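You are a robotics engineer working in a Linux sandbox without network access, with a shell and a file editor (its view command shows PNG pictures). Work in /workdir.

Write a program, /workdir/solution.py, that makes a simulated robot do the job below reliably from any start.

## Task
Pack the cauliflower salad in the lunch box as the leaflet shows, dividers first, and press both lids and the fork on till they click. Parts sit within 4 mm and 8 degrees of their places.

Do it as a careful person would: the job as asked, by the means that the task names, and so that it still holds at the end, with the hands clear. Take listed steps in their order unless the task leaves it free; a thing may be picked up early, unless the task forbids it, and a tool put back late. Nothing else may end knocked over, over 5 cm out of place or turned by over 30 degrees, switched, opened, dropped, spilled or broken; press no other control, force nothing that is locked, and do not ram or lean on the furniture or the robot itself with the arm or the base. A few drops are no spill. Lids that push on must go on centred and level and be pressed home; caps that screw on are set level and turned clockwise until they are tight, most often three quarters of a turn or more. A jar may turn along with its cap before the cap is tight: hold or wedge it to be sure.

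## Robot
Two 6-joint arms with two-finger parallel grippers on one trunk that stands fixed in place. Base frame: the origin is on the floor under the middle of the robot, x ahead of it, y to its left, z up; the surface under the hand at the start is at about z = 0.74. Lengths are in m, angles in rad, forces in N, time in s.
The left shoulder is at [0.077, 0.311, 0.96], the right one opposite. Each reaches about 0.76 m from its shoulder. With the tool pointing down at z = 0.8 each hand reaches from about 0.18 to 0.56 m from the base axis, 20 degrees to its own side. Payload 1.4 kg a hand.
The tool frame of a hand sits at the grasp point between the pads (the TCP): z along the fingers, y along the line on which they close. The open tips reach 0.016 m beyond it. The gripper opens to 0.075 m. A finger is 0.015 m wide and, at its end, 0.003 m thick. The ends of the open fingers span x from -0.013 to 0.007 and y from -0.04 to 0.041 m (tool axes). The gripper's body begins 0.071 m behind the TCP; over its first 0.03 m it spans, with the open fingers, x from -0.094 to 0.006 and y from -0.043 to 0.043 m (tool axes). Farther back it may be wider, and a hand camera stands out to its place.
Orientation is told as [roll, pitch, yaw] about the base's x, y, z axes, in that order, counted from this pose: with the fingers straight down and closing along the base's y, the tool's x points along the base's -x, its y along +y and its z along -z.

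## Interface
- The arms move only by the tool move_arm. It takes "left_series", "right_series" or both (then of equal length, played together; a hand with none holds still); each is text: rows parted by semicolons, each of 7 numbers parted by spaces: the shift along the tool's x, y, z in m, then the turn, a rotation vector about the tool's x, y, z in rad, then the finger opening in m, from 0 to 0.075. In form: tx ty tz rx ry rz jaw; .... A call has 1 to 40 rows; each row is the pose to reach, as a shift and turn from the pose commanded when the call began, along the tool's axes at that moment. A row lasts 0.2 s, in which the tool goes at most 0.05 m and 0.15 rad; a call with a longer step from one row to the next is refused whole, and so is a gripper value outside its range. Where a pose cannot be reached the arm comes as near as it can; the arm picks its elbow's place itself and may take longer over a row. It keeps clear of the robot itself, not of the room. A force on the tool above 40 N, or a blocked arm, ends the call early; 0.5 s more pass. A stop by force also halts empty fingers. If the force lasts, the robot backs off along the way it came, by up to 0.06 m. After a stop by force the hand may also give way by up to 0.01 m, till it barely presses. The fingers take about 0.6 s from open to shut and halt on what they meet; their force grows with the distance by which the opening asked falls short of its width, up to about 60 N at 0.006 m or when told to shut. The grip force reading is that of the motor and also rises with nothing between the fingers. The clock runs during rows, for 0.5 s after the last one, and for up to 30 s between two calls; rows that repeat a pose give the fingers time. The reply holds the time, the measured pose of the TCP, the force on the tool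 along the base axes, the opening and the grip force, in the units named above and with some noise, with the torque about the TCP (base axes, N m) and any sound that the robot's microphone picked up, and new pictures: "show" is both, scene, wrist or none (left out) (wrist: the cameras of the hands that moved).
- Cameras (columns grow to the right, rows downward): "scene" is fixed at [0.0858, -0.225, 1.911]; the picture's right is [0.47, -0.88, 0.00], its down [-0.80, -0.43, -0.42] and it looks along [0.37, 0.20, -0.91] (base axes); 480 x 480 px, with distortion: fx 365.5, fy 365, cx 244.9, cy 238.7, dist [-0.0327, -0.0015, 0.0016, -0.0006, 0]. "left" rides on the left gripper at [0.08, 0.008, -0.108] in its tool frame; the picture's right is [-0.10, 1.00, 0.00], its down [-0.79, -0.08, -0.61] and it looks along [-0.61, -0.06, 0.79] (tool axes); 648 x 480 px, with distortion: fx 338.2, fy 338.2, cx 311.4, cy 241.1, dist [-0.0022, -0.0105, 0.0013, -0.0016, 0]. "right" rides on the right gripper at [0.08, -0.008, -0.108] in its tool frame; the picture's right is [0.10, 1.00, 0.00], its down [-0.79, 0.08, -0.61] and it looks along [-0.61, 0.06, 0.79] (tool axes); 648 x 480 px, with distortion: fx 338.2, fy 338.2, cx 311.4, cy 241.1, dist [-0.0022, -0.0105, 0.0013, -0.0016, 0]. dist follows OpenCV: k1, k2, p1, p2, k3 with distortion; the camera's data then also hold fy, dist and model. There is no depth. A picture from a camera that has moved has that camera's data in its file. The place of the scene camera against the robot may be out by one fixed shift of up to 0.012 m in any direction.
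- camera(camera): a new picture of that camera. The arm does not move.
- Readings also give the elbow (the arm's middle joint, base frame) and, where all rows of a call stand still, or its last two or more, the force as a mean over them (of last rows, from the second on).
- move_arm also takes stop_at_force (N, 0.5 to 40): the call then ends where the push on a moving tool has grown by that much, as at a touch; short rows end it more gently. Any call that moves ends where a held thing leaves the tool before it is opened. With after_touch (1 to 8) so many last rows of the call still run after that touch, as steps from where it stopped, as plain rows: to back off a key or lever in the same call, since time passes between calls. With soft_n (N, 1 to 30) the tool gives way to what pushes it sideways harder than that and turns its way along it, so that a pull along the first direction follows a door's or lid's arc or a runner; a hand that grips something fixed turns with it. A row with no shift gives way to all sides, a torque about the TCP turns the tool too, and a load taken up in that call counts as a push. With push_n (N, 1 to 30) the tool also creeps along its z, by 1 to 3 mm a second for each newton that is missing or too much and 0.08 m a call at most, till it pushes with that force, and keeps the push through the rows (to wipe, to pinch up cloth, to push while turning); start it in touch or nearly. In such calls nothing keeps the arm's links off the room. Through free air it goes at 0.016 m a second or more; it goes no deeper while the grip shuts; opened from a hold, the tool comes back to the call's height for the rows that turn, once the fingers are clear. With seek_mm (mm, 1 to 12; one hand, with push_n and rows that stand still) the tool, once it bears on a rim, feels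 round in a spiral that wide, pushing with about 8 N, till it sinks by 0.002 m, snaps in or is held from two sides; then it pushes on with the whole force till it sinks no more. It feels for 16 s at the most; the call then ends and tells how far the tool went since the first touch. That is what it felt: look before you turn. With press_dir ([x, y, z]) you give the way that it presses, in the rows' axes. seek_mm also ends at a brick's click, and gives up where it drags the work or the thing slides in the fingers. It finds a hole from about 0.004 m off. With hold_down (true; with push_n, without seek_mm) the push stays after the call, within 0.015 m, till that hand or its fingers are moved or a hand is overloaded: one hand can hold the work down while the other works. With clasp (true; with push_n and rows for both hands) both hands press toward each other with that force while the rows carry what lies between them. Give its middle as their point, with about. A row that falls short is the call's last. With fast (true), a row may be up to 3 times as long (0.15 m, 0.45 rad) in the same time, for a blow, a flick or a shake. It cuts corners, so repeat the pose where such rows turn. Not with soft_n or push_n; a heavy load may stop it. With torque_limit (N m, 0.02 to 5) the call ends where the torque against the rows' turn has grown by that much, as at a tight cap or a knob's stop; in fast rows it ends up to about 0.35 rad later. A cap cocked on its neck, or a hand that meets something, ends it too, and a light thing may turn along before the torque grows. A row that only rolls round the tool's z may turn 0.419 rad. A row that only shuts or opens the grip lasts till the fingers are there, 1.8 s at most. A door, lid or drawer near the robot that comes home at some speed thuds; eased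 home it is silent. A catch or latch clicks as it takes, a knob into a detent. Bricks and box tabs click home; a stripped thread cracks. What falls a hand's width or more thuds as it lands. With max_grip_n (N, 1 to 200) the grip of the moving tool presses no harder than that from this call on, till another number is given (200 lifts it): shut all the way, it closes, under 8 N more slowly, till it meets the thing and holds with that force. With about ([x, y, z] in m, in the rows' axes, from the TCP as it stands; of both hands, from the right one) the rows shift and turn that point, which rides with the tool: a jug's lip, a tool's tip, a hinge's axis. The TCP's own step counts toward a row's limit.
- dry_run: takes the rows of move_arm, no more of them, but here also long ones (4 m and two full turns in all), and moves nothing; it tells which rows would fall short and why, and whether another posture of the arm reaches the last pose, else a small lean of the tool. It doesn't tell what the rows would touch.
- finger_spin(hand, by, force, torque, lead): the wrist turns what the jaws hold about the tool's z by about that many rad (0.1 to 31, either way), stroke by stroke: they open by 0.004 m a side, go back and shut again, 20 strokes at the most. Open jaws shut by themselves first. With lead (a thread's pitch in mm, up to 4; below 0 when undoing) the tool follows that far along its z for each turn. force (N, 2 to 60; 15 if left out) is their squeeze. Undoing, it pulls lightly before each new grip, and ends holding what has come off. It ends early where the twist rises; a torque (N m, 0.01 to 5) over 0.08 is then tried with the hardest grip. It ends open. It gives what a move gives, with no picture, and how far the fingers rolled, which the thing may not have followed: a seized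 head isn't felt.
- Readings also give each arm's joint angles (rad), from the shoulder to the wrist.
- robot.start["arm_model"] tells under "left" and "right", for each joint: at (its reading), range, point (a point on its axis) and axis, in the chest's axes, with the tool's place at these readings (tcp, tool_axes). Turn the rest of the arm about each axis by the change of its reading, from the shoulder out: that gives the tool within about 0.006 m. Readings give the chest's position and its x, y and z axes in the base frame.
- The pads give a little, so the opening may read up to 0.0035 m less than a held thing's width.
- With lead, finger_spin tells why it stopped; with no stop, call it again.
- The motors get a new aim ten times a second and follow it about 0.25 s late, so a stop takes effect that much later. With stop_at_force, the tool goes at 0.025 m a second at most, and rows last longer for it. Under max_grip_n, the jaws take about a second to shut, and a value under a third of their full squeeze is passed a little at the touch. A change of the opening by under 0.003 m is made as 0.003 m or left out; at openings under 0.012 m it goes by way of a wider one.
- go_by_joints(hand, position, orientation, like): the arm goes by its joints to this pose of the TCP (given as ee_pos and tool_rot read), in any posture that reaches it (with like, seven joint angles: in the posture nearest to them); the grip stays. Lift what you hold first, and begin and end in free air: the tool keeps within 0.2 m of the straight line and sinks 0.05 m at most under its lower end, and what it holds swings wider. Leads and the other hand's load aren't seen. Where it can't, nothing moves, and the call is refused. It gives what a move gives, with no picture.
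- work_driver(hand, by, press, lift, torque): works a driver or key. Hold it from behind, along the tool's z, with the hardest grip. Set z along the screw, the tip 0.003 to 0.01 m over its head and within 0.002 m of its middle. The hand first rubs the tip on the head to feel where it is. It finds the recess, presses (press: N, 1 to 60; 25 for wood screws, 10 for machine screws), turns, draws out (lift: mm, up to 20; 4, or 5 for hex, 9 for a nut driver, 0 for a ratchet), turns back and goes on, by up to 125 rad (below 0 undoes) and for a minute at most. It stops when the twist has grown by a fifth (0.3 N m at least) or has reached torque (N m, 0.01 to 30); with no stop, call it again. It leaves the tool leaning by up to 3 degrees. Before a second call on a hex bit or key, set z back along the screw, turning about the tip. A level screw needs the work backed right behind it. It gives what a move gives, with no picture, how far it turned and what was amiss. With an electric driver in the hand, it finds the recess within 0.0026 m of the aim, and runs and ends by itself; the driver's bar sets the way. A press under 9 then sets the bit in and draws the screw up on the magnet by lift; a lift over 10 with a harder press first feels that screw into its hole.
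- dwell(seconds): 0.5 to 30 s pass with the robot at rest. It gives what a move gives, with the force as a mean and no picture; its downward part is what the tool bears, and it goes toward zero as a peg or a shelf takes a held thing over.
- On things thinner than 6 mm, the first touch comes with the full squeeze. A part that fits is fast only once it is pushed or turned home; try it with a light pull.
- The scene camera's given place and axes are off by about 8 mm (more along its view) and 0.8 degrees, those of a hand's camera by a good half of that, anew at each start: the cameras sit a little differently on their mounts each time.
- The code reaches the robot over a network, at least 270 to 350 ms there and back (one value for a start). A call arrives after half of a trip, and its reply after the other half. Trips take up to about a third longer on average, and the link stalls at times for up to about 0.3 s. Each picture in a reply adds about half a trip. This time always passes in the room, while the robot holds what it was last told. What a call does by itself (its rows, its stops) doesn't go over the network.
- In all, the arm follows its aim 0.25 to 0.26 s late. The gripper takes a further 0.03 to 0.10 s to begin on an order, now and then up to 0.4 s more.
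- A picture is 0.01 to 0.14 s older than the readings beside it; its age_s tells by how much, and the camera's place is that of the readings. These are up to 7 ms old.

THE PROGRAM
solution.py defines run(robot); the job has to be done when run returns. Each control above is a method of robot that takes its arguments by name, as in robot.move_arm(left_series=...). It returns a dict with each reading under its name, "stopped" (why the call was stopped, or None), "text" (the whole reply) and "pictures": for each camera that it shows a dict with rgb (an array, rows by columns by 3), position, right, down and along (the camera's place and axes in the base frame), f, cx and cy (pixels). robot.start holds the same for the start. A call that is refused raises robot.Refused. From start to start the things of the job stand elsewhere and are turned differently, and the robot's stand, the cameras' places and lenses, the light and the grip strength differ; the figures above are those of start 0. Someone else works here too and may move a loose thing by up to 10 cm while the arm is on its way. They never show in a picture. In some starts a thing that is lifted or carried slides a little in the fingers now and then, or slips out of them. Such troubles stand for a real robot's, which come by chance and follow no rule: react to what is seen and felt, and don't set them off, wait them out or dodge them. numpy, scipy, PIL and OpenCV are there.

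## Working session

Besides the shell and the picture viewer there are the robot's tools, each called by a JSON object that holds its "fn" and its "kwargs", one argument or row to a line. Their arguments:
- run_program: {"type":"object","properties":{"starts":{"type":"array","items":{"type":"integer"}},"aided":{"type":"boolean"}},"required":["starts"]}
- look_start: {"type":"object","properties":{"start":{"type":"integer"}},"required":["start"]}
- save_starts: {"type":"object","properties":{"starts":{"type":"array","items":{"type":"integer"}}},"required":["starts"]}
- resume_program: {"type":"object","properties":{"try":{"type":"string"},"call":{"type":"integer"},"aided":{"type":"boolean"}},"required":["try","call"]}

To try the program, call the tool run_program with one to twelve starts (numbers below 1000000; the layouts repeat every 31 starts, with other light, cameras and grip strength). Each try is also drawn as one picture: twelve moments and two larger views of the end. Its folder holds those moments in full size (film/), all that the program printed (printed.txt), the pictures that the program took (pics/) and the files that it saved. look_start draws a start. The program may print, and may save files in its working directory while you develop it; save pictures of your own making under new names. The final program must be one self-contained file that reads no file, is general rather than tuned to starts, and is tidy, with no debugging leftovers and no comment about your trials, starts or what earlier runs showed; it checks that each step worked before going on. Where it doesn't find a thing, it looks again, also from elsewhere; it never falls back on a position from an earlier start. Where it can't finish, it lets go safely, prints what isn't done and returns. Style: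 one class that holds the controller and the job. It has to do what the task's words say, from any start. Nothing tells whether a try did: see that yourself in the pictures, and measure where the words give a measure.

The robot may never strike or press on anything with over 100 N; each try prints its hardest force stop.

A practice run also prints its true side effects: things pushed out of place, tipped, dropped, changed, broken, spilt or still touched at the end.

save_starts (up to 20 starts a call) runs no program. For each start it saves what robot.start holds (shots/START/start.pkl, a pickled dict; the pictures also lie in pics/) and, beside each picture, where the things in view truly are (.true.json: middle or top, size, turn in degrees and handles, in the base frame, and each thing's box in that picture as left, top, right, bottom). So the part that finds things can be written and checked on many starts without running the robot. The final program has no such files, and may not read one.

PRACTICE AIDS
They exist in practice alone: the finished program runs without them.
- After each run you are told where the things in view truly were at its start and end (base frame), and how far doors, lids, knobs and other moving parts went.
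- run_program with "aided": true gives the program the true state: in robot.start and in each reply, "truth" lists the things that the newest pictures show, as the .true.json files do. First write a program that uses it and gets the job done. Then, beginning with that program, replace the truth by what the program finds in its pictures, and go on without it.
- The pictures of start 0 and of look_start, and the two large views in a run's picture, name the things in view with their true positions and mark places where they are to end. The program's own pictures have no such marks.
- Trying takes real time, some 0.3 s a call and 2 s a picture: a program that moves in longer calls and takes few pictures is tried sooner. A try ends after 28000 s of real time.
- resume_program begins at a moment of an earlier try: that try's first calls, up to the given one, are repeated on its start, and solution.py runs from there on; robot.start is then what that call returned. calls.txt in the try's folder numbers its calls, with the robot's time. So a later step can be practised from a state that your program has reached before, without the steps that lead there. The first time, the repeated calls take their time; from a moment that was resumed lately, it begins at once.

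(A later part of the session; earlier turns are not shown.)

```bash
cd /workdir && for s in 31 33 34; do echo == $s; head -c 3800 runs/024_start$s/printed.txt | cut -c1-170; done
```

```text
== 31
53 SURVEY
72   missing [] unsure ['cucumber chunk', 'floret', 'floret', 'floret']
72 PICK divider [ 0.436 -0.415] right cost0.0 direct
74   confirm divider 1 sc1.00 seen0.83 d [-1.6, 2.6, -0.2] e[-2.8, 1.4, -0.2] t0/0
81   down [-1.7, 0.1, -0.9] [0.5, 0.2, -0.4] att [-89.0, 7.0, 0.0] F [-0.0, -0.0, 2.0]
85   grip sc0.81 seen0.56 w 2.5 d [-1.7, -0.3, -0.8] [-0.0, -0.2, 0.0] e[-1.8, -0.9, 1.0] t0/0
94   down [-2.3, -1.3, 0.6] [0.5, 0.1, -0.0] att [-5.0, 7.0, -0.0] F [2.0, -1.0, 4.0]
94   let go est[-2.2, -1.4, 0.5] t0 F [2.0, -1.0, 4.0]
97   confirm divider 1 sc0.99 seen0.74 d [-1.3, -0.7, -0.1] est[-1.3, -0.9, -0.1] t0 TRUE[1.0, -0.4, 0.3] t0
97 PICK divider [ 0.392 -0.416] right cost0.0 direct
99   confirm divider 1 sc1.00 seen0.85 d [-6.5, 0.5, -0.1] e[-2.3, -0.5, -1.1] t0/3
108   down [-0.8, -0.4, -0.4] [-1.0, -0.4, -0.3] att [-90.0, 7.0, 0.0] F [1.0, 0.0, 2.0]
112   grip sc0.81 seen0.52 w 2.5 d [-0.5, -0.1, 0.0] [0.0, 0.1, 0.0] e[-0.5, -0.8, -1.4] t0/1
121   down [-0.7, 1.0, 0.0] [-0.4, 0.3, 0.2] att [-5.0, 9.0, 1.0] F [1.0, -1.0, 4.0]
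121   let go est[-0.8, 0.8, -0.0] t0 F [1.0, -1.0, 4.0]
124   confirm divider 1 sc1.00 seen0.74 d [-1.0, 1.0, -0.1] est[-1.1, 0.9, -0.1] t0 TRUE[0.2, -0.2, 0.3] t0
124 DONE divider
124 STUDY floret [0.379 0.165]
131   studied [0.78, 0.29, 0.38, 0.25, 0.23, 0.29, 0.25, 0.38, 0.19] e[2.6, -0.6, 0.9] t0/0
131 STUDY floret [0.444 0.286]
137   studied [0.78, 0.79, 0.21, 0.3, 0.24, 0.26, 0.45, 0.25, 0.32, 0.36] e[3.2, 0.4, 1.9] t5/0
137 STUDY floret [0.55  0.207]
143   studied [0.87, 0.21, 0.39, 0.31, 0.26, 0.38, 0.23, 0.29, 0.31] e[2.1, 0.1, 0.8] t0/0
143 PICK floret [0.481 0.01 ] right cost3.0 direct
146   confirm floret 1 sc0.96 seen1.00 d [0.0, 1.3, -0.1] e[1.6, 0.3, 0.2] t0/0
153   down [-1.5, -0.9, -1.8] [0.4, -0.2, 0.2] att [45.0, 15.0, -11.0] F [1.0, 1.0, 2.0]
157   grip sc0.63 seen0.91 w 36.4 d [-0.2, -0.0, -0.1] [-0.0, 0.0, 0.0] e[0.2, 0.8, 0.4] t0/1
157   box sh0.92 seen0.09 d [-0.7, -0.2, 0.9] -0.2 z 0.2 e [0.6, -1.9]
161   grip sc0.64 seen0.91 w 36.4 d [-0.0, 0.0, 0.1] [0.0, 0.0, -0.0] e[0.2, 1.3, 1.1] t0/1
167   box sh0.70 seen0.04 d [0.5, -0.6, -0.3] 0.1 z -0.2 e [0.4, -1.9]
168   down [-0.9, 0.3, -1.1] [-0.7, 0.4, 0.4] att [85.0, 15.0, -11.0] F [-8.0, -4.0, 1.0]
170   let go est[0.4, -0.5, 0.4] t0 F [-5.0, -3.0, 1.0]
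173   confirm floret 1 sc0.95 seen1.00 d [0.7, -1.1, -0.1] est[0.8, -1.1, -0.1] t0 TRUE[0.4, -4.2, 0.3] t0
173 PICK floret [0.381 0.012] right cost2.5 direct
175   confirm floret 1 sc0.97 seen1.00 d [-1.7, 0.4, -0.0] e[-1.1, -0.6, 1.0] t0/0
181   down [-0.2, -0.5, -0.2] [-0.1, 0.3, -0.2] att [15.0, 7.0, -11.0] F [-0.0, -1.0, 2.0]
185   grip sc0.63 seen0.80 w 37.1 d [-0.0, -0.0, -0.0] [-0.0, -0.0, 0.0] e[0.1, -2.9, 0.5] t0/1
185   box sh0.45 seen0.07 d [-0.3, 0.6, -1.1] -0.1 z -1.1 e [-0.3, -1.1]
189   grip sc0.62 seen0.76 w 37.1 d [0.0, -0.0, 0.0] [-0.0, -0.0, 0.0] e[-1.4, -2.5, 0.5] t0/0
200   down [1.2, 1.0, 0.8] [-0.1, 0.1, 0.5] att [85.0, 7.0, -11.0] F [-4.0, -2.0, 2.0]
203   let go est[-0.1, -0.5, 2.4] t0 F [-5.0, -2.0, 1.0]
206   confirm floret 1 sc0.93 seen0.77 d [0.6, 2.0, 0.1] est[0.4, 2.1, 0.1] t0 TRUE[0.3, 1.8, 0.3] t0
206 PICK floret [0.379 0.166] right cost3.0 direct
208   confirm floret 1 sc0.96 seen1.00 d [-2.4, 1.2, -0.0] e[0.2, 0.7, 0.9] t0/0
215   down [0.3, 0.7, 0.5] [0.6, 0.3, -0.2] att [30.0, 22.0, 11.0] F [1.0, 0.0, 3.0]
219   grip sc0.69 seen0.96 w 38.2 d [-0.1, 0.1, 0.1] [0.0, 0.0, -0.0] e[0.4, 0.2, 0.7] t0/1
219   box sh1.00 seen0.06 d [-1.6, 0.9, 0.2] 0.1 z -0.2 e [-1.4, -0.6]
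223   grip sc0.67 seen0.99 w 38.2 d [-0.0, 0.1, 0.2] [0.0, 0.0, -0.0] e[0.1, 1.0, 0.5] t0/1
223   box sh1.00 seen0.08 d [-1.3, 1.8, 1.0] -0.0 z -0.4 e [-1.5, 0.1]
227   grip sc0.67 seen0.99 w 38.2 d [-0.0, 0.1, 0.2] [0.0, 0.0, -0.0] e[0.4, 0.9, 0.3] t0/1
227   box sh1.00 seen
== 33
53 SURVEY
72   missing [] unsure ['floret']
72 PICK divider [ 0.408 -0.216] right cost0.5 direct
74   confirm divider 1 sc0.91 seen0.79 d [0.3, -0.8, -0.1] e[-1.4, -1.1, 0.0] t0/0
82   down [0.5, -0.7, 0.8] [0.1, -0.2, -0.3] att [81.0, 30.0, 0.0] F [1.0, -0.0, 3.0]
86   grip sc0.94 seen0.30 w 2.6 d [0.4, 0.1, -0.1] [0.0, -0.0, 0.0] e[-2.4, 1.1, -0.7] t0/1
94   down [5.8, 3.1, 42.5] [0.9, -1.3, 0.1] att [-0.0, 30.0, -0.0] F [1.0, 1.0, 4.0]
95   PUT FAILED
97   grip sc1.00 seen0.30 w 2.6 d [0.3, -0.0, 0.2] [0.0, -0.1, 0.0] e[-3.0, 1.0, -1.0] t0/1
105   down [4.1, 3.4, 42.2] [0.8, -1.1, -0.1] att [-0.0, 30.0, -0.0] F [-1.0, -2.0, 4.0]
106   PUT FAILED
108   grip sc0.84 seen0.30 w 2.6 d [-0.2, 0.0, -0.1] [0.0, -0.0, -0.0] e[-0.8, -1.2, -0.3] t0/1
113   down [0.8, -0.5, -0.3] [-0.2, 0.1, 0.1] att [90.0, 30.0, 0.0] F [-1.0, 0.0, 4.0]
115 STUDY divider [0.39 0.  ]
122 SURVEY
141   missing [] unsure ['floret']
141   studied [0.11, 0.0] e[-2.9, 0.0, 20.8] t0/90
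141 PICK divider [ 0.366 -0.209] right cost0.5 direct
143   confirm divider 1 sc0.80 seen0.79 d [-0.1, -0.3, -0.1] e[-0.3, -0.2, -1.1] t0/0
152   down [-0.7, 0.2, -1.0] [0.6, 0.9, 0.6] att [81.0, 30.0, 0.0] F [-0.0, 0.0, 2.0]
156   grip sc0.91 seen0.30 w 2.2 d [0.3, 0.3, -0.5] [0.1, 0.2, 0.1] e[-2.1, 0.9, -1.3] t0/0
174   down [0.6, 1.3, 2.9] [0.1, -0.3, -0.2] att [0.0, 31.0, -1.0] F [1.0, 0.0, 3.0]
174   let go est[0.7, 1.3, 2.9] t0 F [1.0, 0.0, 3.0]
177   confirm divider 1 sc1.00 seen0.67 d [-1.5, -0.6, -0.2] est[-1.5, -0.7, -0.2] t0 TRUE[-0.1, -0.5, 0.3] t0
177 PICK divider [ 0.565 -0.322] right cost0.1 direct
179   confirm divider 1 sc0.74 seen0.80 d [0.4, 2.4, -0.0] e[61.6, -354.4, 0.7] t0/0
186   down [-2.3, -0.1, -3.0] [1.6, 0.8, 0.5] att [-14.0, 22.0, -0.0] F [-1.0, 0.0, 2.0]
188   PICK FAILED w 0.0
188 STUDY divider [ 0.564 -0.319]
194 SURVEY
214   missing [] unsure ['floret']
214   studied [0.07, 0.0] e[60.5, -354.2, 66.3] t1/0
214 PICK divider [ 0.582 -0.326] right cost0.1 direct
216   confirm divider 1 sc0.84 seen0.65 d [0.7, 2.7, 0.0] e[78.7, -358.1, 0.9] t0/0
224   down [-0.6, -0.8, -2.1] [1.2, 0.3, -0.1] att [-14.0, 22.0, -0.0] F [-0.0, 0.0, 2.0]
226   PICK FAILED w 0.0
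226 STUDY divider [ 0.582 -0.323]
232 SURVEY
252   missing [] unsure ['floret']
252   studied [0.06, 0.0] e[78.0, -358.5, 69.2] t1/0
252 PICK divider [ 0.521 -0.519] right cost0.1 direct
254   confirm divider 1 sc0.05 seen0.61 d [-0.2, -1.0, 0.0] e[128.5, -519.0, 26.0] t0/90
254   PICK FAILED w 0.0
254 STUDY divider [ 0.521 -0.519]
260   studied [0.31] e[132.9, -507.8, 26.0] t0/90
260 PICK divider [ 0.526 -0.508] right cost0.1 direct
262   confirm divider 1 sc0.00 seen0.61 d [0.0, 0.0, 0.0] e[132.9, -507.8, 26.0] t0/90
262   PICK FAILED w 0.0
262 STUDY divider [ 0.526 -0.508]
268 SURVEY
288   missing [] unsure ['floret']
288   studied [0.08, 0.0] e[132.9, -507.8, 26.0] t0/90
288 PICK divider [ 0.521 -0.518] right cost0.1 direct
290   confirm divider 1 sc0.00 seen0.56 d [0.0, 0.0, 0.0] e[128.4, -518.4, 26.0] t0/90
290   PICK FAILED w 0.0
290 STUDY divider [ 0.521 -0.518]
296   studied [0.3] e[134.2, -508.0, 25.8] t0/90
296 PICK divider [ 0.527 -0.508] right cost0.1 direct
298   confirm divider 1 sc0.00 seen0.61 d [0.0, 0.0, 0.0] e[134.2, -508.0, 25.8] t0/90
298   PICK FAILED w 0.0
298 STUDY divider [ 0.527 -0.508]
304 SURVEY
324   missing [] unsure ['floret']
324   studied [0.08, 0.0] e[134.2, -508.0, 25.8] t0/90
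324 PICK divider [ 0.521 -0.518] right cost0.1 direct
326   confirm divider 1 sc0.00 seen0.48 d [0.0, 0.0, 0.0] e[128.5, -518.5, 25.9] t0/90
326   PICK FAILED w 0.0
326 STUDY divider [ 0.521 -0.518]
332 SURVEY
352   missing [] unsure ['floret']
352   studied [0.07, 0.0] e[128.5, -518.5, 25.9] t0/90
352 PICK divider [ 0.522 -0.519] right cost0.1 direct
354   confirm divider 1 sc0.00 seen0.50 d [
== 34
56 SURVEY
75   missing [] unsure []
75 PICK divider [ 0.355 -0.359] right cost0.0 direct
77   confirm divider 1 sc0.98 seen0.81 d [-0.4, -1.0, -0.1] e[-0.7, -1.9, -0.2] t0/0
83   down [-0.9, -0.0, -0.2] [0.1, 0.4, -0.1] att [89.0, 7.0, 0.0] F [1.0, -0.0, 3.0]
87   grip sc0.24 seen0.28 w 2.3 d [0.2, 0.8, -1.7] [0.1, 0.2, 0.1] e[-1.0, -0.2, -0.6] t0/1
93   down [1.7, 0.1, 30.8] [0.3, -0.3, 0.0] att [-7.0, 7.0, -0.0] F [1.0, -1.0, 9.0]
94   PUT FAILED
96   grip sc0.00 seen0.30 w 2.3 d [-0.1, 0.2, -0.3] [0.0, 0.1, 0.0] e[0.6, -0.8, -1.4] t0/7
104   down [0.8, 0.9, 26.7] [0.3, -0.6, 0.1] att [-7.0, 8.0, -0.0] F [1.0, -0.0, 8.0]
105   PUT FAILED
107   grip sc0.10 seen0.35 w 2.3 d [-0.3, 0.1, -0.1] [0.0, 0.1, -0.0] e[3.6, 2.5, -0.3] t0/14
112   down [-0.6, 0.4, 12.3] [0.4, -0.3, 0.2] att [90.0, 7.0, 0.0] F [0.0, -2.0, 9.0]
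113   PUT FAILED
115   grip sc0.11 seen0.34 w 2.3 d [-0.4, 0.1, -0.2] [0.0, 0.1, 0.0] e[3.1, 2.1, -1.5] t0/12
121   down [-1.3, -0.7, 11.3] [-0.3, 0.3, -0.1] att [90.0, 7.0, 0.0] F [-1.0, -3.0, 9.0]
122   PUT FAILED
124   grip sc0.09 seen0.48 w 2.3 d [-0.3, 0.1, -0.3] [0.0, 0.1, -0.0] e[3.1, 1.6, -1.2] t0/10
131   down [-0.4, -0.9, 5.6] [-0.2, 0.2, 0.0] att [90.0, 7.0, 0.0] F [-1.0, -2.0, 9.0]
132   PUT FAILED
134   grip sc0.12 seen0.48 w 2.3 d [-0.2, 0.3, -0.6] [0.0, 0.1, 0.0] e[2.5, 0.8, -0.7] t0/5
141   down [-0.5, 0.7, 4.7] [0.1, -0.2, 0.0] att [90.0, 7.0, 0.0] F [0.0, -1.0, 7.0]
143 STUDY divider [ 0.279 -0.1  ]
149   studied [0.88] e[-1.4, -0.5, 2.5] t0/0
149 PICK divider [ 0.311 -0.358] right cost0.0 direct
151   confirm divider 1 sc0.97 seen0.83 d [-4.7, 2.1, 0.2] e[-1.1, -0.2, -0.4] t0/4
159   down [-0.3, 0.0, 0.1] [0.7, -0.2, -0.2] att [87.0, 7.0, -0.0] F [1.0, -0.0, 2.0]
163   grip sc0.12 seen0.30 w 2.3 d [-0.2, 0.6, -1.2] [0.1, 0.2, 0.0] e[0.1, 0.1, -1.6] t0/1
171   down [0.8, 0.1, 1.7] [0.1, 0.1, -0.0] att [-7.0, 8.0, -0.0] F [0.0, 0.0, 2.0]
171   let go est[0.7, 0.2, 1.7] t0 F [0.0, 0.0, 2.0]
174   confirm divider 1 sc1.00 seen0.70 d [-1.0, 2.4, -0.1] est[-1.2, 2.3, -0.1] t0 TRUE[0.4, 3.6, 0.3] t0
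174 INSPECT 1
180   confirm divider 3 sc0.95 seen0.69 d [0.7, 0.2, -1.0] est[-0.6, 2.6, -1.1] t0 TRUE[0.4, 3.6, 0.3] t0
180 PICK divider [ 0.276 -0.098] right cost0.0 direct
182   confirm divider 1 sc1.00 seen0.83 d [1.9, -0.4, -0.0] e[0.5, -0.9, 2.5] t0/0
189   down [-0.5, -0.3, -0.4] [-0.5, -0.4, 0.5] att [88.0, 0.0, -0.0] F [1.0, 0.0, 3.0]
193   grip sc0.45 seen0.26 w 2.3 d [0.0, 0.8, -1.5] [0.1, 0.5, 0.1] e[-2.0, 0.1, 3.1] t0/1
198   down [0.5, 0.1, 44.3] [-0.1, -0.5, -0.1] att [-6.0, -0.0, -0.0] F [1.0, 0.0, 8.0]
199   PUT FAILED
201   grip sc0.77 seen0.28 w 2.3 d [-0.0, 0.1, -0.1] [0.0, 0.4, 0.1] e[-2.4, 0.1, 3.7] t0/2
206   down [-3.2, -0.4, 34.1] [0.3, 0.7, 0.1] att [-6.0, 0.0, 0.0] F [-1.0, -0.0, 11.0]
207   PUT FAILED
209   grip sc0.93 seen0.30 w 2.3 d [0.0, -0.2, 0.3] [-0.0, 0.3, 0.1] e[1.1, -2.4, 4.1] t0/7
217   down [-1.0, 0.0, 9.9] [-0.2, -0.1, -0.4] att [90.0, 1.0, 0.0] F [-2.0, -1.0, 7.0]
218   PUT FAILED
220   grip sc0.82 seen0.28 w 2.3 d [-0.0, 0.1, -0.1] [0.0, 0.4, 0.1] e[1.8, -0.9, 4.5] t0/4
226   down [0.2, 1.0, 8.3] [0.0, -0.3, -0.2] att [90.0, 1.0, 0.0] F [0.0, 2.0, 6.0]
227   PUT FAILED
229   grip sc0.75 seen0.43 w 2.3 d [-0.1, -0.0, -0.1] [-0.0, 0.4, 0.1] e[2.2, -0.9, 3.9] t0/4
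237   down [1.7, 1.2, 8.1] [-0.0, -0.8, -0.3] att [91.0, 1.0, 0.0] F [-1.0, 1.0, 7.0]
238   PUT FAILED
240   grip sc0.76 seen0.41 w 2.3 d [0.0, -0.0, 0.1] [-0.0, 0.4, 0.1] e[1.6, -0.8, 3.3] t0/4
245   down [0.1, 0.9, 7.7] [-0.1, -0.1, 0.2] att [91.0, 2.0, 0.0] F [0.0, 1.0, 6.0]
246   PUT FAILED
248   grip sc0.92 seen0.30 w 2.3 d [0.1, -0.2, 0.4] [-0.0, 0.3, 0.1] e[0.5, 1.1, 3.8] t0/4
255   down [0.3, 0.6, 9.1] [0.3, 0.0, 0.1] att [1.0, 2.0, 0.0] F [-1.0, -2.0, 6.0]
256   PUT FAILED
258   grip sc0.96 seen0.30 w 2.3
```

```bash
cd /workdir && cut -c1-150 runs/024_start32/printed.txt | head -230; cat dev/harness.py
```

```text
60 SURVEY
79   missing [] unsure ['floret']
79 PICK divider [ 0.388 -0.201] right cost0.5 direct
81   confirm divider 1 sc1.00 seen0.75 d [0.1, -0.9, -0.2] e[0.9, -2.4, -0.6] t0/0
87   down [-0.9, 0.1, -1.2] [-0.1, 0.6, 0.4] att [88.0, 30.0, 0.0] F [-0.0, 1.0, 3.0]
91   grip sc0.98 seen0.30 w 2.3 d [-0.0, -0.1, 0.2] [0.0, -0.0, -0.0] e[-2.2, -0.2, -1.1] t0/0
97   down [2.3, 1.9, 42.1] [0.9, -0.6, 0.1] att [-4.0, 30.0, -0.0] F [-2.0, -2.0, 4.0]
98   PUT FAILED
100   grip sc1.00 seen0.33 w 2.3 d [0.2, -0.1, 0.3] [0.0, -0.2, -0.0] e[-1.8, 0.2, -0.1] t0/1
110   down [3.2, 2.9, 41.6] [-0.0, -1.2, -0.4] att [-4.0, 29.0, -0.0] F [-1.0, -1.0, 3.0]
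111   PUT FAILED
113   grip sc1.00 seen0.32 w 2.3 d [-0.1, -0.0, 0.0] [-0.0, -0.2, -0.0] e[1.0, -1.9, -0.1] t0/1
119   down [1.4, 0.8, 2.0] [-0.1, 0.1, -0.1] att [90.0, 29.0, 0.0] F [0.0, 1.0, 3.0]
121 STUDY divider [0.368 0.   ]
128   studied [0.95] e[-1.5, -1.1, 1.2] t0/1
128 PICK divider [ 0.344 -0.2  ] right cost0.5 direct
131   confirm divider 1 sc1.00 seen0.75 d [-0.3, 0.7, 0.0] e[0.6, -1.0, -0.9] t0/0
139   down [-1.3, -0.3, -0.5] [-0.2, 1.2, 0.4] att [88.0, 30.0, 0.0] F [-1.0, -0.0, 2.0]
143   grip sc0.99 seen0.33 w 2.3 d [0.5, 0.1, -0.2] [0.0, -0.2, 0.0] e[-0.7, 0.2, -1.4] t0/1
151   down [7.1, 4.4, 30.8] [0.9, -2.5, -0.3] att [-4.0, 29.0, -0.0] F [1.0, 1.0, 7.0]
152   PUT FAILED
154   grip sc1.00 seen0.33 w 2.3 d [0.8, -0.2, 1.0] [-0.1, -1.4, -0.1] e[-1.2, 0.1, -1.5] t1/4
166   down [6.9, 3.8, 29.9] [1.3, -1.8, -0.1] att [-6.0, 28.0, -0.0] F [-3.0, -2.0, 5.0]
167   PUT FAILED
169   grip sc0.73 seen0.34 w 2.3 d [-0.7, 0.1, -0.5] [0.0, 0.6, 0.0] e[0.3, -3.0, -1.5] t0/8
177   down [0.1, 2.6, 3.2] [0.5, -0.0, -0.4] att [90.0, 29.0, 0.0] F [-0.0, 1.0, 6.0]
179 STUDY divider [0.388 0.   ]
186   studied [0.91] e[-1.5, -1.8, 2.0] t0/1
186 PICK divider [0.386 0.001] left cost0.0 direct
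188   confirm divider 1 sc0.95 seen0.76 d [1.6, 2.2, -0.3] e[0.1, 0.5, 1.7] t0/1
194   down [0.1, 0.3, -0.6] [0.5, -1.0, 0.5] att [-91.0, 15.0, 0.0] F [-1.0, 1.0, 2.0]
198   grip sc0.76 seen0.46 w 2.3 d [0.7, 0.0, 0.1] [0.0, -0.1, -0.0] e[-1.6, 1.0, 1.7] t0/0
209   down [-2.0, 1.0, 1.9] [0.9, 0.4, -0.1] att [-6.0, 14.0, -0.0] F [-4.0, 2.0, 4.0]
209   let go est[-2.2, 1.1, 1.9] t0 F [-4.0, 2.0, 4.0]
212   confirm divider 1 sc1.00 seen0.70 d [-2.3, -0.2, -0.2] est[-2.2, -0.4, -0.2] t0 TRUE[-1.1, -0.6, 0.3] t0
212 PICK divider [0.368 0.002] right cost0.1 direct
215   confirm divider 1 sc0.95 seen0.76 d [1.0, -0.7, -0.1] e[-0.5, -1.8, 1.2] t0/1
222   down [-0.7, 0.6, 1.3] [0.1, -0.5, 0.0] att [90.0, 22.0, -0.0] F [1.0, -0.0, 3.0]
226   grip sc1.00 seen0.31 w 2.3 d [1.4, -0.5, 1.7] [-0.1, -0.5, -0.0] e[-2.9, -0.6, 2.9] t1/1
232   down [-1.8, -1.6, 3.7] [-0.7, 0.4, -0.2] att [-6.0, 22.0, -0.0] F [-4.0, -3.0, 3.0]
236   let go est[-1.1, -1.9, 2.4] t0 F [3.0, 3.0, 7.0]
239   confirm divider 1 sc1.00 seen0.65 d [-0.2, 0.7, -0.0] est[-0.3, 0.6, -0.0] t0 TRUE[0.9, -0.2, 0.3] t0
239 DONE divider
239 STUDY floret [0.662 0.352]
246   studied [0.85, 0.8, 0.54, 0.48, 0.18, 0.26, 0.44, 0.27, 0.25, 0.34] e[-1.8, 0.6, 0.0] t0/0
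246 PICK floret [0.519 0.355] left cost2.5 direct
248   confirm floret 1 sc0.93 seen1.00 d [-0.1, -3.0, -0.1] e[0.8, -0.9, -1.1] t0/0
257   down [3.1, 0.2, 1.6] [-0.4, -0.6, -0.1] att [0.0, 7.0, 11.0] F [-9.0, 0.0, 1.0]
262   grip sc0.79 seen0.63 w 36.4 d [0.4, 0.0, 0.1] [-0.0, -0.1, -0.0] e[0.2, -1.4, -0.4] t0/0
269   box sh0.47 seen0.04 d [-0.3, 0.3, -0.4] 0.1 z -0.3 e [1.6, 0.3]
270   down [-1.0, 0.5, 0.0] [-0.2, 0.9, -0.3] att [-112.0, 8.0, 11.0] F [-2.0, 1.0, 2.0]
271   let go est[-0.5, 0.1, 1.4] t0 F [-0.0, -0.0, 1.0]
274   confirm floret 1 sc0.90 seen0.73 d [0.6, 1.9, -0.1] est[0.4, 2.0, -0.1] t0 TRUE[0.6, 1.5, 0.3] t0
274 PICK floret [0.653 0.353] left cost2.5 direct
276   confirm floret 1 sc0.88 seen1.00 d [0.6, -3.0, 0.0] e[-1.1, -2.4, 0.0] t0/0
283   down [0.5, -0.2, 1.6] [-0.5, 0.5, -0.3] att [0.0, 45.0, 11.0] F [-1.0, 0.0, 3.0]
   ! 285 move_arm ['stopped in row 11 (left hand): the held thing left the tool; the commanded pose is now the measured one']
287   PICK FAILED w 0.0
287 STUDY floret [0.657 0.349]
293 SURVEY
312   missing [] unsure ['floret', 'floret']
312   studied [0.12, 0.0] e[0.3, -13.7, 66.4] t0/63
312 STUDY floret [0.667 0.352]
319   studied [0.39, 0.34, 0.59, 0.43, 0.37, 0.32, 0.33, 0.31, 0.4, 0.72] e[-2.0, 0.7, 0.7] t67/63
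319 STUDY floret [0.36  0.514]
325   studied [0.87, 0.27, 0.23, 0.34, 0.28, 0.36, 0.39, 0.32, 0.37] e[0.4, 1.2, 0.8] t0/0
325 PICK floret [0.655 0.348] left cost9.0 direct
327   confirm floret 1 sc0.82 seen1.00 d [2.6, -0.0, 0.1] e[0.5, 0.7, 0.8] t67/63
335   down [1.4, 0.1, 3.3] [-0.6, -0.8, -0.0] att [82.0, -14.0, -26.0] F [-11.0, -4.0, 3.0]
340   grip sc0.39 seen0.64 w 37.4 d [0.0, -0.0, -0.0] [-0.0, -0.0, 0.0] e[-1.7, 1.2, 1.2] t0/4
340   box sh0.43 seen0.07 d [2.1, -0.9, -1.4] 0.5 z -1.3 e [2.7, -1.6]
344   grip sc0.43 seen0.67 w 37.3 d [-0.1, -0.0, -0.1] [-0.0, -0.0, 0.0] e[-3.5, 2.0, 0.6] t0/4
351   box sh0.00 seen0.00 d [0.0, 0.0, 1.4] 0.0 z 0.0 e [0.8, -0.6]
352   down [0.3, 0.5, -0.4] [-0.4, -0.0, 0.7] att [-6.0, 51.0, -11.0] F [-1.0, -1.0, 3.0]
354   let go est[0.9, -0.2, 6.8] t0 F [-1.0, -1.0, 2.0]
357   confirm floret 1 sc0.72 seen0.99 d [3.7, -1.6, 0.5] est[3.8, -1.2, 0.5] t0 TRUE[5.9, -0.4, 0.3] t0
357 INSPECT 1
363   confirm floret 3 sc0.96 seen1.00 d [2.4, 0.1, 0.2] est[6.3, -0.8, 0.6] t0 TRUE[6.0, -0.6, 0.3] t0
363 PICK floret [0.571 0.07 ] left cost6.3 direct
365   confirm floret 1 sc0.78 seen1.00 d [0.7, -0.7, -0.1] est[7.1, -1.3, 0.6] t0 TRUE[6.3, -1.0, 0.3] t0
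373   down [8.5, -2.2, 21.5] [-0.9, -3.0, 0.5] att [-66.0, 44.0, 11.0] F [-3.0, 1.0, 6.0]
375   PICK FAILED w 54.4
375 STUDY floret [0.569 0.071]
381   studied [0.84, 0.39, 0.22, 0.22, 0.31, 0.5, 0.38, 0.22, 0.36] e[2.2, -0.3, -0.2] t0/0
381 PICK floret [0.572 0.07 ] left cost6.9 direct
383   confirm floret 1 sc0.78 seen0.92 d [0.3, -0.7, -0.0] est[7.3, -1.5, 0.3] t0 TRUE[5.5, -2.2, 0.3] t0
392   down [0.1, 0.2, 0.9] [-0.1, -0.7, 0.3] att [-66.0, 52.0, 6.0] F [-2.0, 0.0, 4.0]
396   grip sc0.47 seen0.61 w 37.4 d [-0.0, 0.0, -0.0] [0.0, -0.0, -0.0] e[-4.1, 6.9, 2.6] t0/1
402   box sh0.00 seen0.00 d [0.0, 0.0, -1.6] 0.0 z 0.0 e [-3.8, 3.1]
403   down [2.3, -0.6, 2.4] [-0.1, 0.1, -0.3] att [-63.0, 53.0, 6.0] F [0.0, 0.0, 3.0]
407   let go est[-0.7, -0.2, 1.5] t1 F [-0.0, 1.0, 2.0]
410   confirm floret 1 sc0.63 seen1.00 d [0.2, -2.7, 0.3] est[0.2, -2.7, 0.3] t0 TRUE[0.4, -4.4, 0.3] t0
410 INSPECT 1
416   confirm floret 3 sc0.90 seen1.00 d [0.4, -1.2, -0.1] est[0.8, -3.9, 0.2] t0 TRUE[-0.2, -3.5, 0.3] t0
416 PICK floret [0.574 0.063] left cost4.3 direct
418   confirm floret 1 sc0.76 seen1.00 d [0.1, -1.1, 0.0] est[0.9, -5.0, 0.3] t0 TRUE[0.1, -4.0, 0.3] t0
427   down [-0.2, 0.3, -0.4] [-0.4, 0.5, -0.2] att [-61.0, 52.0, 11.0] F [-1.0, 0.0, 2.0]
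431   grip sc0.39 seen0.59 w 36.9 d [-0.2, 0.0, -0.1] [0.0, 0.0, -0.0] e[0.7, 0.1, 0.5] t0/1
438   box sh0.00 seen0.00 d [0.0, 0.0, -0.6] 0.0 z 0.0 e [-1.6, 0.6]
439   down [0.4, -0.5, 0.6] [0.1, -0.4, -0.1] att [-61.0, 52.0, 12.0] F [-1.0, 0.0, 3.0]
443   let go est[0.1, 1.0, 5.6] t1 F [-1.0, -0.0, 2.0]
446   confirm floret 1 sc0.73 seen1.00 d [0.9, 0.2, -0.1] est[0.9, 0.2, -0.1] t0 TRUE[-1.6, 2.4, 0.3] t0
446 PICK floret [0.624 0.435] left cost3.0 direct
448   confirm floret 1 sc0.88 seen1.00 d [1.8, 0.1, 0.1] e[0.9, 1.9, -0.3] t0/0
455   down [-3.2, -0.9, -1.9] [0.4, 0.2, 0.1] att [45.0, 22.0, -11.0] F [-10.0, -2.0, 1.0]
460   grip sc0.71 seen0.57 w 37.6 d [-0.1, -0.0, -0.0] [-0.0, 0.0, 0.0] e[-1.0, -1.4, -0.2] t0/1
472   down [0.8, -0.3, 0.5] [0.7, -0.7, 0.1] att [-91.0, 23.0, -12.0] F [-1.0, 1.0, 2.0]
475   let go est[0.2, 0.1, 1.0] t0 F [-5.0, 2.0, 2.0]
478   confirm floret 1 sc0.98 seen0.57 d [-0.2, 0.2, 0.0] est[-0.3, 0.2, 0.0] t0 TRUE[-0.4, 1.4, 0.3] t0
478 PICK floret [0.636 0.513] left cost3.7 direct
481   confirm floret 1 sc0.97 seen1.00 d [-1.2, 0.1, 0.0] e[-0.2, 1.5, -0.2] t0/0
490   down [1.8, 1.1, 1.9] [-0.0, -0.5, 0.1] att [90.0, 15.0, -26.0] F [-10.0, -5.0, 2.0]
493   PICK FAILED w 45.2
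493 STUDY floret [0.635 0.513]
499   studied [0.85, 0.35, 0.32, 0.26, 0.24, 0.39, 0.3, 0.23, 0.33] e[-1.2, 0.8, 0.2] t0/0
499 PICK floret [0.518 0.529] left cost2.5 direct
501   confirm floret 1 sc0.98 seen1.00 d [-0.1, 0.7, 0.1] e[0.1, 2.5, 0.3] t0/0
510   down [1.7, 1.2, -2.5] [-0.3, 0.4, -0.0] att [135.0, -7.0, 0.0] F [-8.0, -6.0, 1.0]
514   grip sc0.70 seen0.89 w 37.6 d [0.2, -0.0, 0.3] [-0.0, -0.0, -0.0] e[-0.6, -0.3, -0.2] t0/0
533   down [2.1, -1.1, 0.6] [0.2, -0.5, -0.5] att [43.0, -7.0, -0.0] F [-0.0, 0.0, 2.0]
535   let go est[-0.3, -0.3, 5.2] t0 F [-2.0, 1.0, 1.0]
538   confirm floret 1 sc0.97 seen1.00 d [1.0, -0.0, 0.0] est[1.0, -0.0, 0.0] t0 TRUE[-0.2, 0.3, 0.3] t0
538 PICK floret [0.36  0.515] left cost0.2 direct
540   confirm floret 1 sc0.95 seen1.00 d [-0.6, -0.2, 0.0] e[-0.2, 1.0, 0.8] t0/0
546   down [-1.2, -1.1, -1.8] [-0.8, 0.8, -0.4] att [-0.0, 15.0, 0.0] F [-0.0, -0.0, 3.0]
550   grip sc0.81 seen0.46 w 37.6 d [-0.0, -0.0, -0.2] [-0.0, -0.0, 0.0] e[-0.1, -0.3, 0.3] t0/1
562   down [-1.2, 0.3, -0.6] [0.2, -0.4, 0.3] att [-92.0, 14.0, -0.0] F [-4.0, 2.0, 2.0]
563   let go est[-0.3, 0.4, 0.8] t0 F [-4.0, 2.0, 1.0]
566   confirm floret 1 sc0.93 seen0.66 d [1.2, -0.8, 0.0] est[1.3, -0.8, 0.0] t0 TRUE[0.4, -0.2, 0.3] t0
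566 PICK floret [0.641 0.514] left cost1.3 direct
568   confirm floret 1 sc0.91 seen1.00 d [1.3, -0.4, 0.1] e[0.2, 0.3, 0.3] t0/0
577   down [-4.4, -1.8, -5.7] [0.0, 0.9, 0.2] att [-0.0, 37.0, 0.0] F [-3.0, -2.0, 2.0]
581   grip sc0.71 seen0.68 w 38.3 d [0.5, -0.0, 0.5] [-0.0, -0.0, 0.0] e[-0.3, -2.4, 0.2] t0/1
587   down [0.4, -0.7, -0.1] [-0.3, -0.4, -0.5] att [-91.0, 37.0, -0.0] F [-1.0, 1.0, 2.0]
589   let go est[0.4, -0.3, 1.0] t0 F [-0.0, 1.0, 2.0]
592   confirm floret 1 sc0.87 seen0.92 d [1.1, -0.8, 0.1] est[1.1, -0.7, 0.1] t0 TRUE[0.9, 0.8, 0.3] t0
592 INSPECT 6
598   confirm floret 3 sc0.93 seen0.79 d [1.2, -0.6, 0.0] est[1.7, 1.4, -0.1] t0 TRUE[0.2, 2.4, 0.3] t0
598   confirm floret 3 sc0.96 seen0.74 d [0.0, 0.0, 0.2] est[-0.3, 0.2, 0.2] t0 TRUE[-0.9, 1.2, 0.3] t0
598   confirm floret 3 sc0.96 seen0.77 d [0.3, 0.3, 0.1] est[1.4, -0.4, 0.2] t0 TRUE[0.7, 0.8, 0.3] t0
598   confirm floret 3 sc0.88 seen0.74 d [-0.1, -1.0, 0.3] est[0.9, -1.1, 0.3] t0 TRUE[-0.3, 0.2, 0.3] t0
598   confirm floret 3 sc0.97 seen0.45 d [2.1, 2.2, 0.1] est[3.0, 2.5, -0.0] t0 TRUE[2.7, 2.5, 0.3] t0
598   confirm floret 3 sc0.95 seen0.98 d [-0.5, -0.2, 0.2] est[0.7, -0.9, 0.2] t0 TRUE[0.2, -0.2, 0.3] t0
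598 PICK floret [0.576 0.07 ] left cost8.0 direct
600   confirm floret 1 sc0.92 seen1.00 d [-0.7, -1.4, -0.0] est[2.3, 1.1, -0.1] t0 TRUE[2.7, 2.5, 0.3] t0
609   down [-1.9, 0.9, 1.4] [-0.4, 0.2, 0.3] att [-77.0, 22.0, 11.0] F [-5.0, 1.0, 5.0]
611   PUT FAILED
611   PUT FAILED
613   grip sc0.53 seen0.78 w 38.0 d [-0.2, 0.0, -0.1] [0.0, 0.0, -0.0] e[-0.7, -1.9, 1.9] t0/1
620   down [0.6, -0.5, -0.7] [-0.5, -0.8, 0.5] att [-150.0, 23.0, 11.0] F [2.0, -1.0, 3.0]
622 STUDY floret [ 0.328 -0.1  ]
630   studied [0.95] e[0.7, -1.4, 0.9] t0/0
630 PICK floret [ 0.329 -0.097] left cost3.1 direct
634   confirm floret 1 sc0.79 seen1.00 d [-0.9, -1.0, 0.0] e[-0.2, -2.4, 0.9] t0/0
643   down [-1.0, 0.8, 0.0] [0.3, 0.5, 0.1] att [-150.0, 15.0, 11.0] F [-2.0, 3.0, 2.0]
647   grip sc0.66 seen0.43 w 37.3 d [0.3, 0.0, 0.2] [0.0, -0.0, -0.0] e[0.4, 0.2, 0.3] t0/3
655   down [3.4, -1.3, 6.9] [-0.8, -0.7, 0.0] att [-91.0, 15.0, 11.0] F [-6.0, 2.0, 1.0]
659   let go est[1.7, -0.9, 8.4] t1 F [3.0, -2.0, -2.0]
662   confirm floret 1 sc0.92 seen1.00 d [0.3, -1.7, 0.0] est[0.3, -1.7, 0.0] t0 TRUE[0.8, -1.0, 0.3] t0
662 INSPECT 6
668   confirm floret 3 sc0.95 seen0.83 d [-0.2, -0.1, 0.1] est[1.5, 1.2, -0.0] t0 TRUE[1.4, 2.1, 0.3] t0
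668   confirm floret 3 sc0.93 seen0.82 d [-0.2, -0.2, 0.3] est[-0.4, -0.0, 0.5] t0 TRUE[-0.6, 0.4, 0.3] t0
668   confirm floret 3 sc0.96 seen0.73 d [-1.1, -0.1, 0.1] est[0.2, -0.6, 0.4] t0 TRUE[0.7, -0.2, 0.3] t0
668   confirm floret 3 sc0.88 seen0.73 d [-0.1, 0.0, 0.3] est[0.8, -1.1, 0.6] t0 TRUE[0.7, -0.6, 0.3] t0
668   confirm floret 3 sc0.97 seen0.46 d [1.2, 0.6, 0.0] est[1.5, -1.1, 0.0] t0 TRUE[0.7, -0.9, 0.3] t0
668   confirm floret 3 sc0.95 seen0.98 d [-0.2, -0.1, 0.3] est[0.5, -1.0, 0.5] t0 TRUE[0.4, -1.2, 0.3] t0
668 DONE floret
668 PICK cucumber chunk [0.452 0.258] left cost1.8 direct
670   confirm cucumber 1 sc0.93 seen1.00 d [-0.8, 0.5, 0.2] e[-0.3, 0.1, -0.9] t0/0
677   down [-0.9, 0.2, 1.1] [-0.1, -0.6, -0.0] att [-90.0, 30.0, 0.0] F [0.0, -0.0, 3.0]
681   grip sc0.86 seen0.46 w 40.1 d [-0.1, -0.1, -0.2] [0.0, -0.2, -0.0] e[-0.3, -1.2, -0.2] t10/10
697   box sh0.65 seen0.06 d [0.4, -0.9, -1.2] -0.2 z -0.6 e [-0.3, 0.2]
698   down [-1.3, 0.7, -1.7] [-0.3, 0.1, 0.2] att [-81.0, 29.0, 12.0] F [2.0, -1.0, 2.0]
702   let go est[-2.4, -1.1, 6.9] t10 F [-5.0, 3.0, 0.0]
705   confirm cucumber 1 sc0.86 seen0.59 d [-1.9, 1.1, 0.1] est[-1.9, 1.0, 0.1] t0 TRUE[-1.9, 1.4, -0.0] t0
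705 PICK cucumber chunk [0.54  0.277] left cost1.7 direct
707   confirm cucumber 1 sc0.80 seen1.00 d [0.4, 1.5, 0.0] e[0.0, 1.6, -0.4] t0/0
716   down [1.1, 0.2, -0.2] [0.3, -0.2, 0.2] att [-90.0, 26.0, 0.0] F [0.0, -0.0, 3.0]
720   grip sc0.89 seen0.70 w 40.0 d [-0.2, -0.2, 0.1] [0.0, 0.0, -0.0] e[-0.1, -0.1, -0.0] t10/11
720   box sh0.82 seen0.09 d [-1.3, -1.8, -1.7] 0.1 z -0.4 e [-1.3, -0.8]
724   grip sc0.84 seen0.67 w 40.0 d [-0.1, -0.0, 0.1] [0.0, 0.0, -0.0] e[0.1, 0.4, 0.2] t10/11
746   down [1.9, -1.0, 3.5] [-0.1, -0.5, 0.2] att [-85.0, 26.0, -12.0] F [-2.0, 1.0, 2.0]
748   let go est[2.6, 0.3, 4.4] t10 F [-1.0, 1.0, 2.0]
751   confirm cucumber 1 sc0.81 seen0.65 d [2.2, -1.3, 0.7] est[2.2, -1.3, 0.7] t0 TRUE[2.0, -0.8, -0.0] t0
751 INSPECT 1
757   confirm cucumber 3 sc0.73 seen0.72 d [-0.5, -0.2, -0.2] est[1.7, -1.4, 0.5] t0 TRUE[2.1, -1.1, -0.0] t0
757 PICK cucumber chunk [0.442 0.528] left cost1.6 direct
759   confirm cucumber 1 sc0.97 seen1.00 d [-0.9, 0.4, 0.4] e[-1.2, 1.1, -0.0] t0/0
768   down [-2.5, -1.5, -0.4] [-0.1, 0.3, 0.2] att [-60.0, 26.0, 0.0] F [0.0, 0.0, 2.0]
772   grip sc0.93 seen0.46 w 40.1 d [0.0, -0.0, 0.3] [0.0, -0.1, -0.0] e[0.7, -1.7, -0.7] t0/1
786   down [0.7, 0.0, 0.3] [0.1, -0.3, 0.6] att [-90.0, 27.0, -0.0] F [2.0, -0.0, 2.0]
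790   let go est[-0.4, 0.7, -0.7] t0 F [-5.0, 2.0, 2.0]
793   confirm cucumber 1 sc0.83 seen0.61 d [0.0, -0.4, 0.4] est[0.0, -0.4, 0.4] t0 TRUE[0.0, 0.2, -0.0] t0
793 INSPECT 3
799   confirm cucumber 3 sc0.64 seen0.61 d [0.5, -0.0, -0.5] est[0.2, -0.4, -0.1] t0 TRUE[0.2, 0.2, -0.0] t0
799   confirm cucumber 3 sc0.74 seen0.81 d [0.6, -0.3, -0.4] est[2.1, -1.7, 0.1] t1 TRUE[2.2, -1.3, -0.0] t0
799   confirm cucumber 3 sc0.75 seen0.56 d [0.5, 0.3, -0.3] est[-1.5, 1.3, -0.2] t0 TRUE[-1.8, 1.7, -0.0] t0
799 DONE cucumber chunk
799 PICK corn cup [0.332 0.196] right cost1.0 direct
802   confirm corn cup 1 sc0.86 seen1.00 d [-1.2, 1.0, 0.5] e[-1.0, 0.9, 0.2] t0/0
811   down [1.0, 1.1, -4.7] [0.7, 1.2, 0.6] att [45.0, 30.0, 0.0] F [-1.0, -2.0, 2.0]
815   grip sc0.81 seen0.96 w 52.4 d [0.6, -0.2, 0.5] [0.0, -0.2, -0.0] e[-0.0, 0.3, -1.0] t0/2
828   down [-0.1, 0.1, -0.8] [-0.3, 0.2, 0.6] att [104.0, 29.0, 0.0] F [-4.0, -2.0, 3.0]
828   let go est[-0.2, -0.0, -0.8] t0 F [-4.0, -2.0, 3.0]
831   confirm corn cup 1 sc0.83 seen0.69 d [-0.4, 0.3, -0.2] est[-0.4, 0.3, -0.2] t0 TRUE[-0.2, -0.2, -0.3] t0
831 DONE corn cup
831 PICK dressing pot [0.343 0.3  ] left cost3.2 direct
834   confirm dressing 1 sc0.98 seen1.00 d [-0.4, 1.0, -0.1] e[-1.3, 0.5, 1.0] t0/0
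842   down [2.3, 0.2, 0.6] [0.6, -0.2, -0.7] att [-45.0, 37.0, 0.0] F [-1.0, 0.0, 3.0]
846   grip sc0.31 seen0.23 w 43.9 d [0.6, -0.2, -0.0] [-0.0, -0.1, 0.0] e[-1.1, 1.3, -0.3] t0/0
851   box sh0.71 seen0.01 d [-0.4, 0.5, 0.4] 0.0 z 0.4 e [-1.5, -0.0]
852   down [-0.2, 1.0, 0.7] [-0.0, -0.1, 0.3] att [-60.0, 37.0, -0.0] F [1.0, 0.0, 2.0]
852   let go est[-0.1, 1.0, 0.7] t0 F [1.0, 0.0, 2.0]
855   confirm dressing 1 sc0.95 seen0.92 d [-0.1, -0.9, 0.3] est[-0.1, -0.9, 0.3] t0 TRUE[-0.5, -1.9, -0.3] t0
855 DONE dressing pot
855 PICK dressing pot lid [0.358 0.426] left cost3.1 direct
857   confirm dressing 1 sc1.00 seen1.00 d [-1.4, 1.1, -0.1] e[-1.4, 1.5, -0.1] t0/0
863   down [-0.6, -0.1, 0.7] [-0.0, 0.6, 0.0] att [60.0, 45.0, 0.0] F [0.0, -0.0, 3.0]
868   grip sc0.00 seen0.84 w 50.8 d [0.6, -0.2, 0.6] [-0.0, 0.1, 0.0] e[-0.5, -1.2, 6.4] t0/3
868   box sh0.00 seen0.01 d [0.0, 0.0, -1.0] 0.0 z 0.0 e [-0.5, -0.2]
872   grip sc0.00 seen0.84 w 50.8 d [0.9, -0.2, 0.5] [-0.0, -0.0, 0.0] e[-0.1, 0.1, 5.9] t1/3
872   confirm dressing 1 sc0.97 seen0.87 d [0.3, -0.5, -0.2] est[0.2, -1.2, 0.1] t0 TRUE[-0.0, -1.6, -0.3] t0
878   box sh0.66 seen0.07 d [-1.0, -0.3, -1.2] 0.2 z -0.7 e [-1.7, 0.5]
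879   down [0.3, -0.2, 6.1] [-1.2, -0.2, -0.4] att [-75.0, 44.0, -0.0] F [-3.0, 1.0, 4.0]
883   let go est[2.7, -3.7, 3.4] t2 F [2.0, -0.0, 5.0]
   ! 884 move_arm ["left hand out of reach, approached as far as the arm can: row 1 (row 1: the arm can't take that pose from this posture; short by 0
887 PRESS dressing pot lid
891   confirm dressing 1 sc0.89 seen0.77 d [1.8, 1.6, 0.5] est[2.1, 0.4, 0.5] t0 TRUE[0.9, -1.1, 1.0] t0
898   down [0.8, 0.8, 2.6] [-1.5, -0.7, 0.5] att [15.0, 29.0, 0.0] F [-2.0, -1.0, 2.0]
   ! 901 move_arm ['heard: snap']
"""Development only: records every call, and keeps checkpoints for resume_program."""
import pickle,sys,os,time,traceback,cv2,numpy as np
np.set_printoptions(precision=4,suppress=True,linewidth=170)
class Rec:
    def __init__(s,robot):
        s.r=robot;s.Refused=robot.Refused;s.start=robot.start;s.n=0;s.f=open('log.pkl','wb');s.truth=robot.start.get('truth');s.put('start',{},robot.start);s.last=robot.start
    def put(s,name,kw,r):
        r=dict(r);r['pictures']={k:{**p,'rgb':cv2.imencode('.png',p['rgb'],[cv2.IMWRITE_PNG_COMPRESSION,1])[1]} for k,p in (r.get('pictures') or {}).items()}
        pickle.dump((name,kw,r),s.f);s.f.flush()
    def __getattr__(s,name):
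        def call(**kw):
            r=getattr(s.r,name)(**kw);s.n+=1;s.put(name,kw,r);s.last=r
            if r.get('truth'): s.truth=r['truth']
            notes=[l for l in r['text'].split('\n') if l and not l.startswith(('left_','right_','chest','time','stops so','left joints allow','right joints allow'))]
            if notes and name!='camera': print('   !',s.n,name,notes)
            return r
        return call
def load(path):
    out=[]
    with open(path+'/log.pkl','rb') as f:
        while True:
            try: out.append(pickle.load(f))
            except EOFError: return out
def decode(r):
    r=dict(r);r['pictures']={k:{**p,'rgb':cv2.imdecode(p['rgb'],1)} for k,p in r['pictures'].items()};return r
class Replay:
    def __init__(s,path,at=0): s.L=load(path);s.start=decode(s.L[0][2]);s.n=at;s.Refused=KeyError;s.truth=None
    def __getattr__(s,name):
        def call(**kw):
            s.n+=1;assert s.L[s.n][0]==name,(s.n,name,s.L[s.n][0]);r=decode(s.L[s.n][2]);s.truth=r.get('truth') or s.truth;s.last=r;return r
        return call
def sheet(ims,cols,path='/workdir/dev/a.png',flip=True):
    ims=[np.clip(i[::-1,::-1] if flip else i,0,255).astype(np.uint8) for i in ims];ims+=[ims[0]*0]*(-len(ims)%cols)
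    cv2.imwrite(path,np.vstack([np.hstack(ims[r:r+cols]) for r in range(0,len(ims),cols)])[...,::-1])
```

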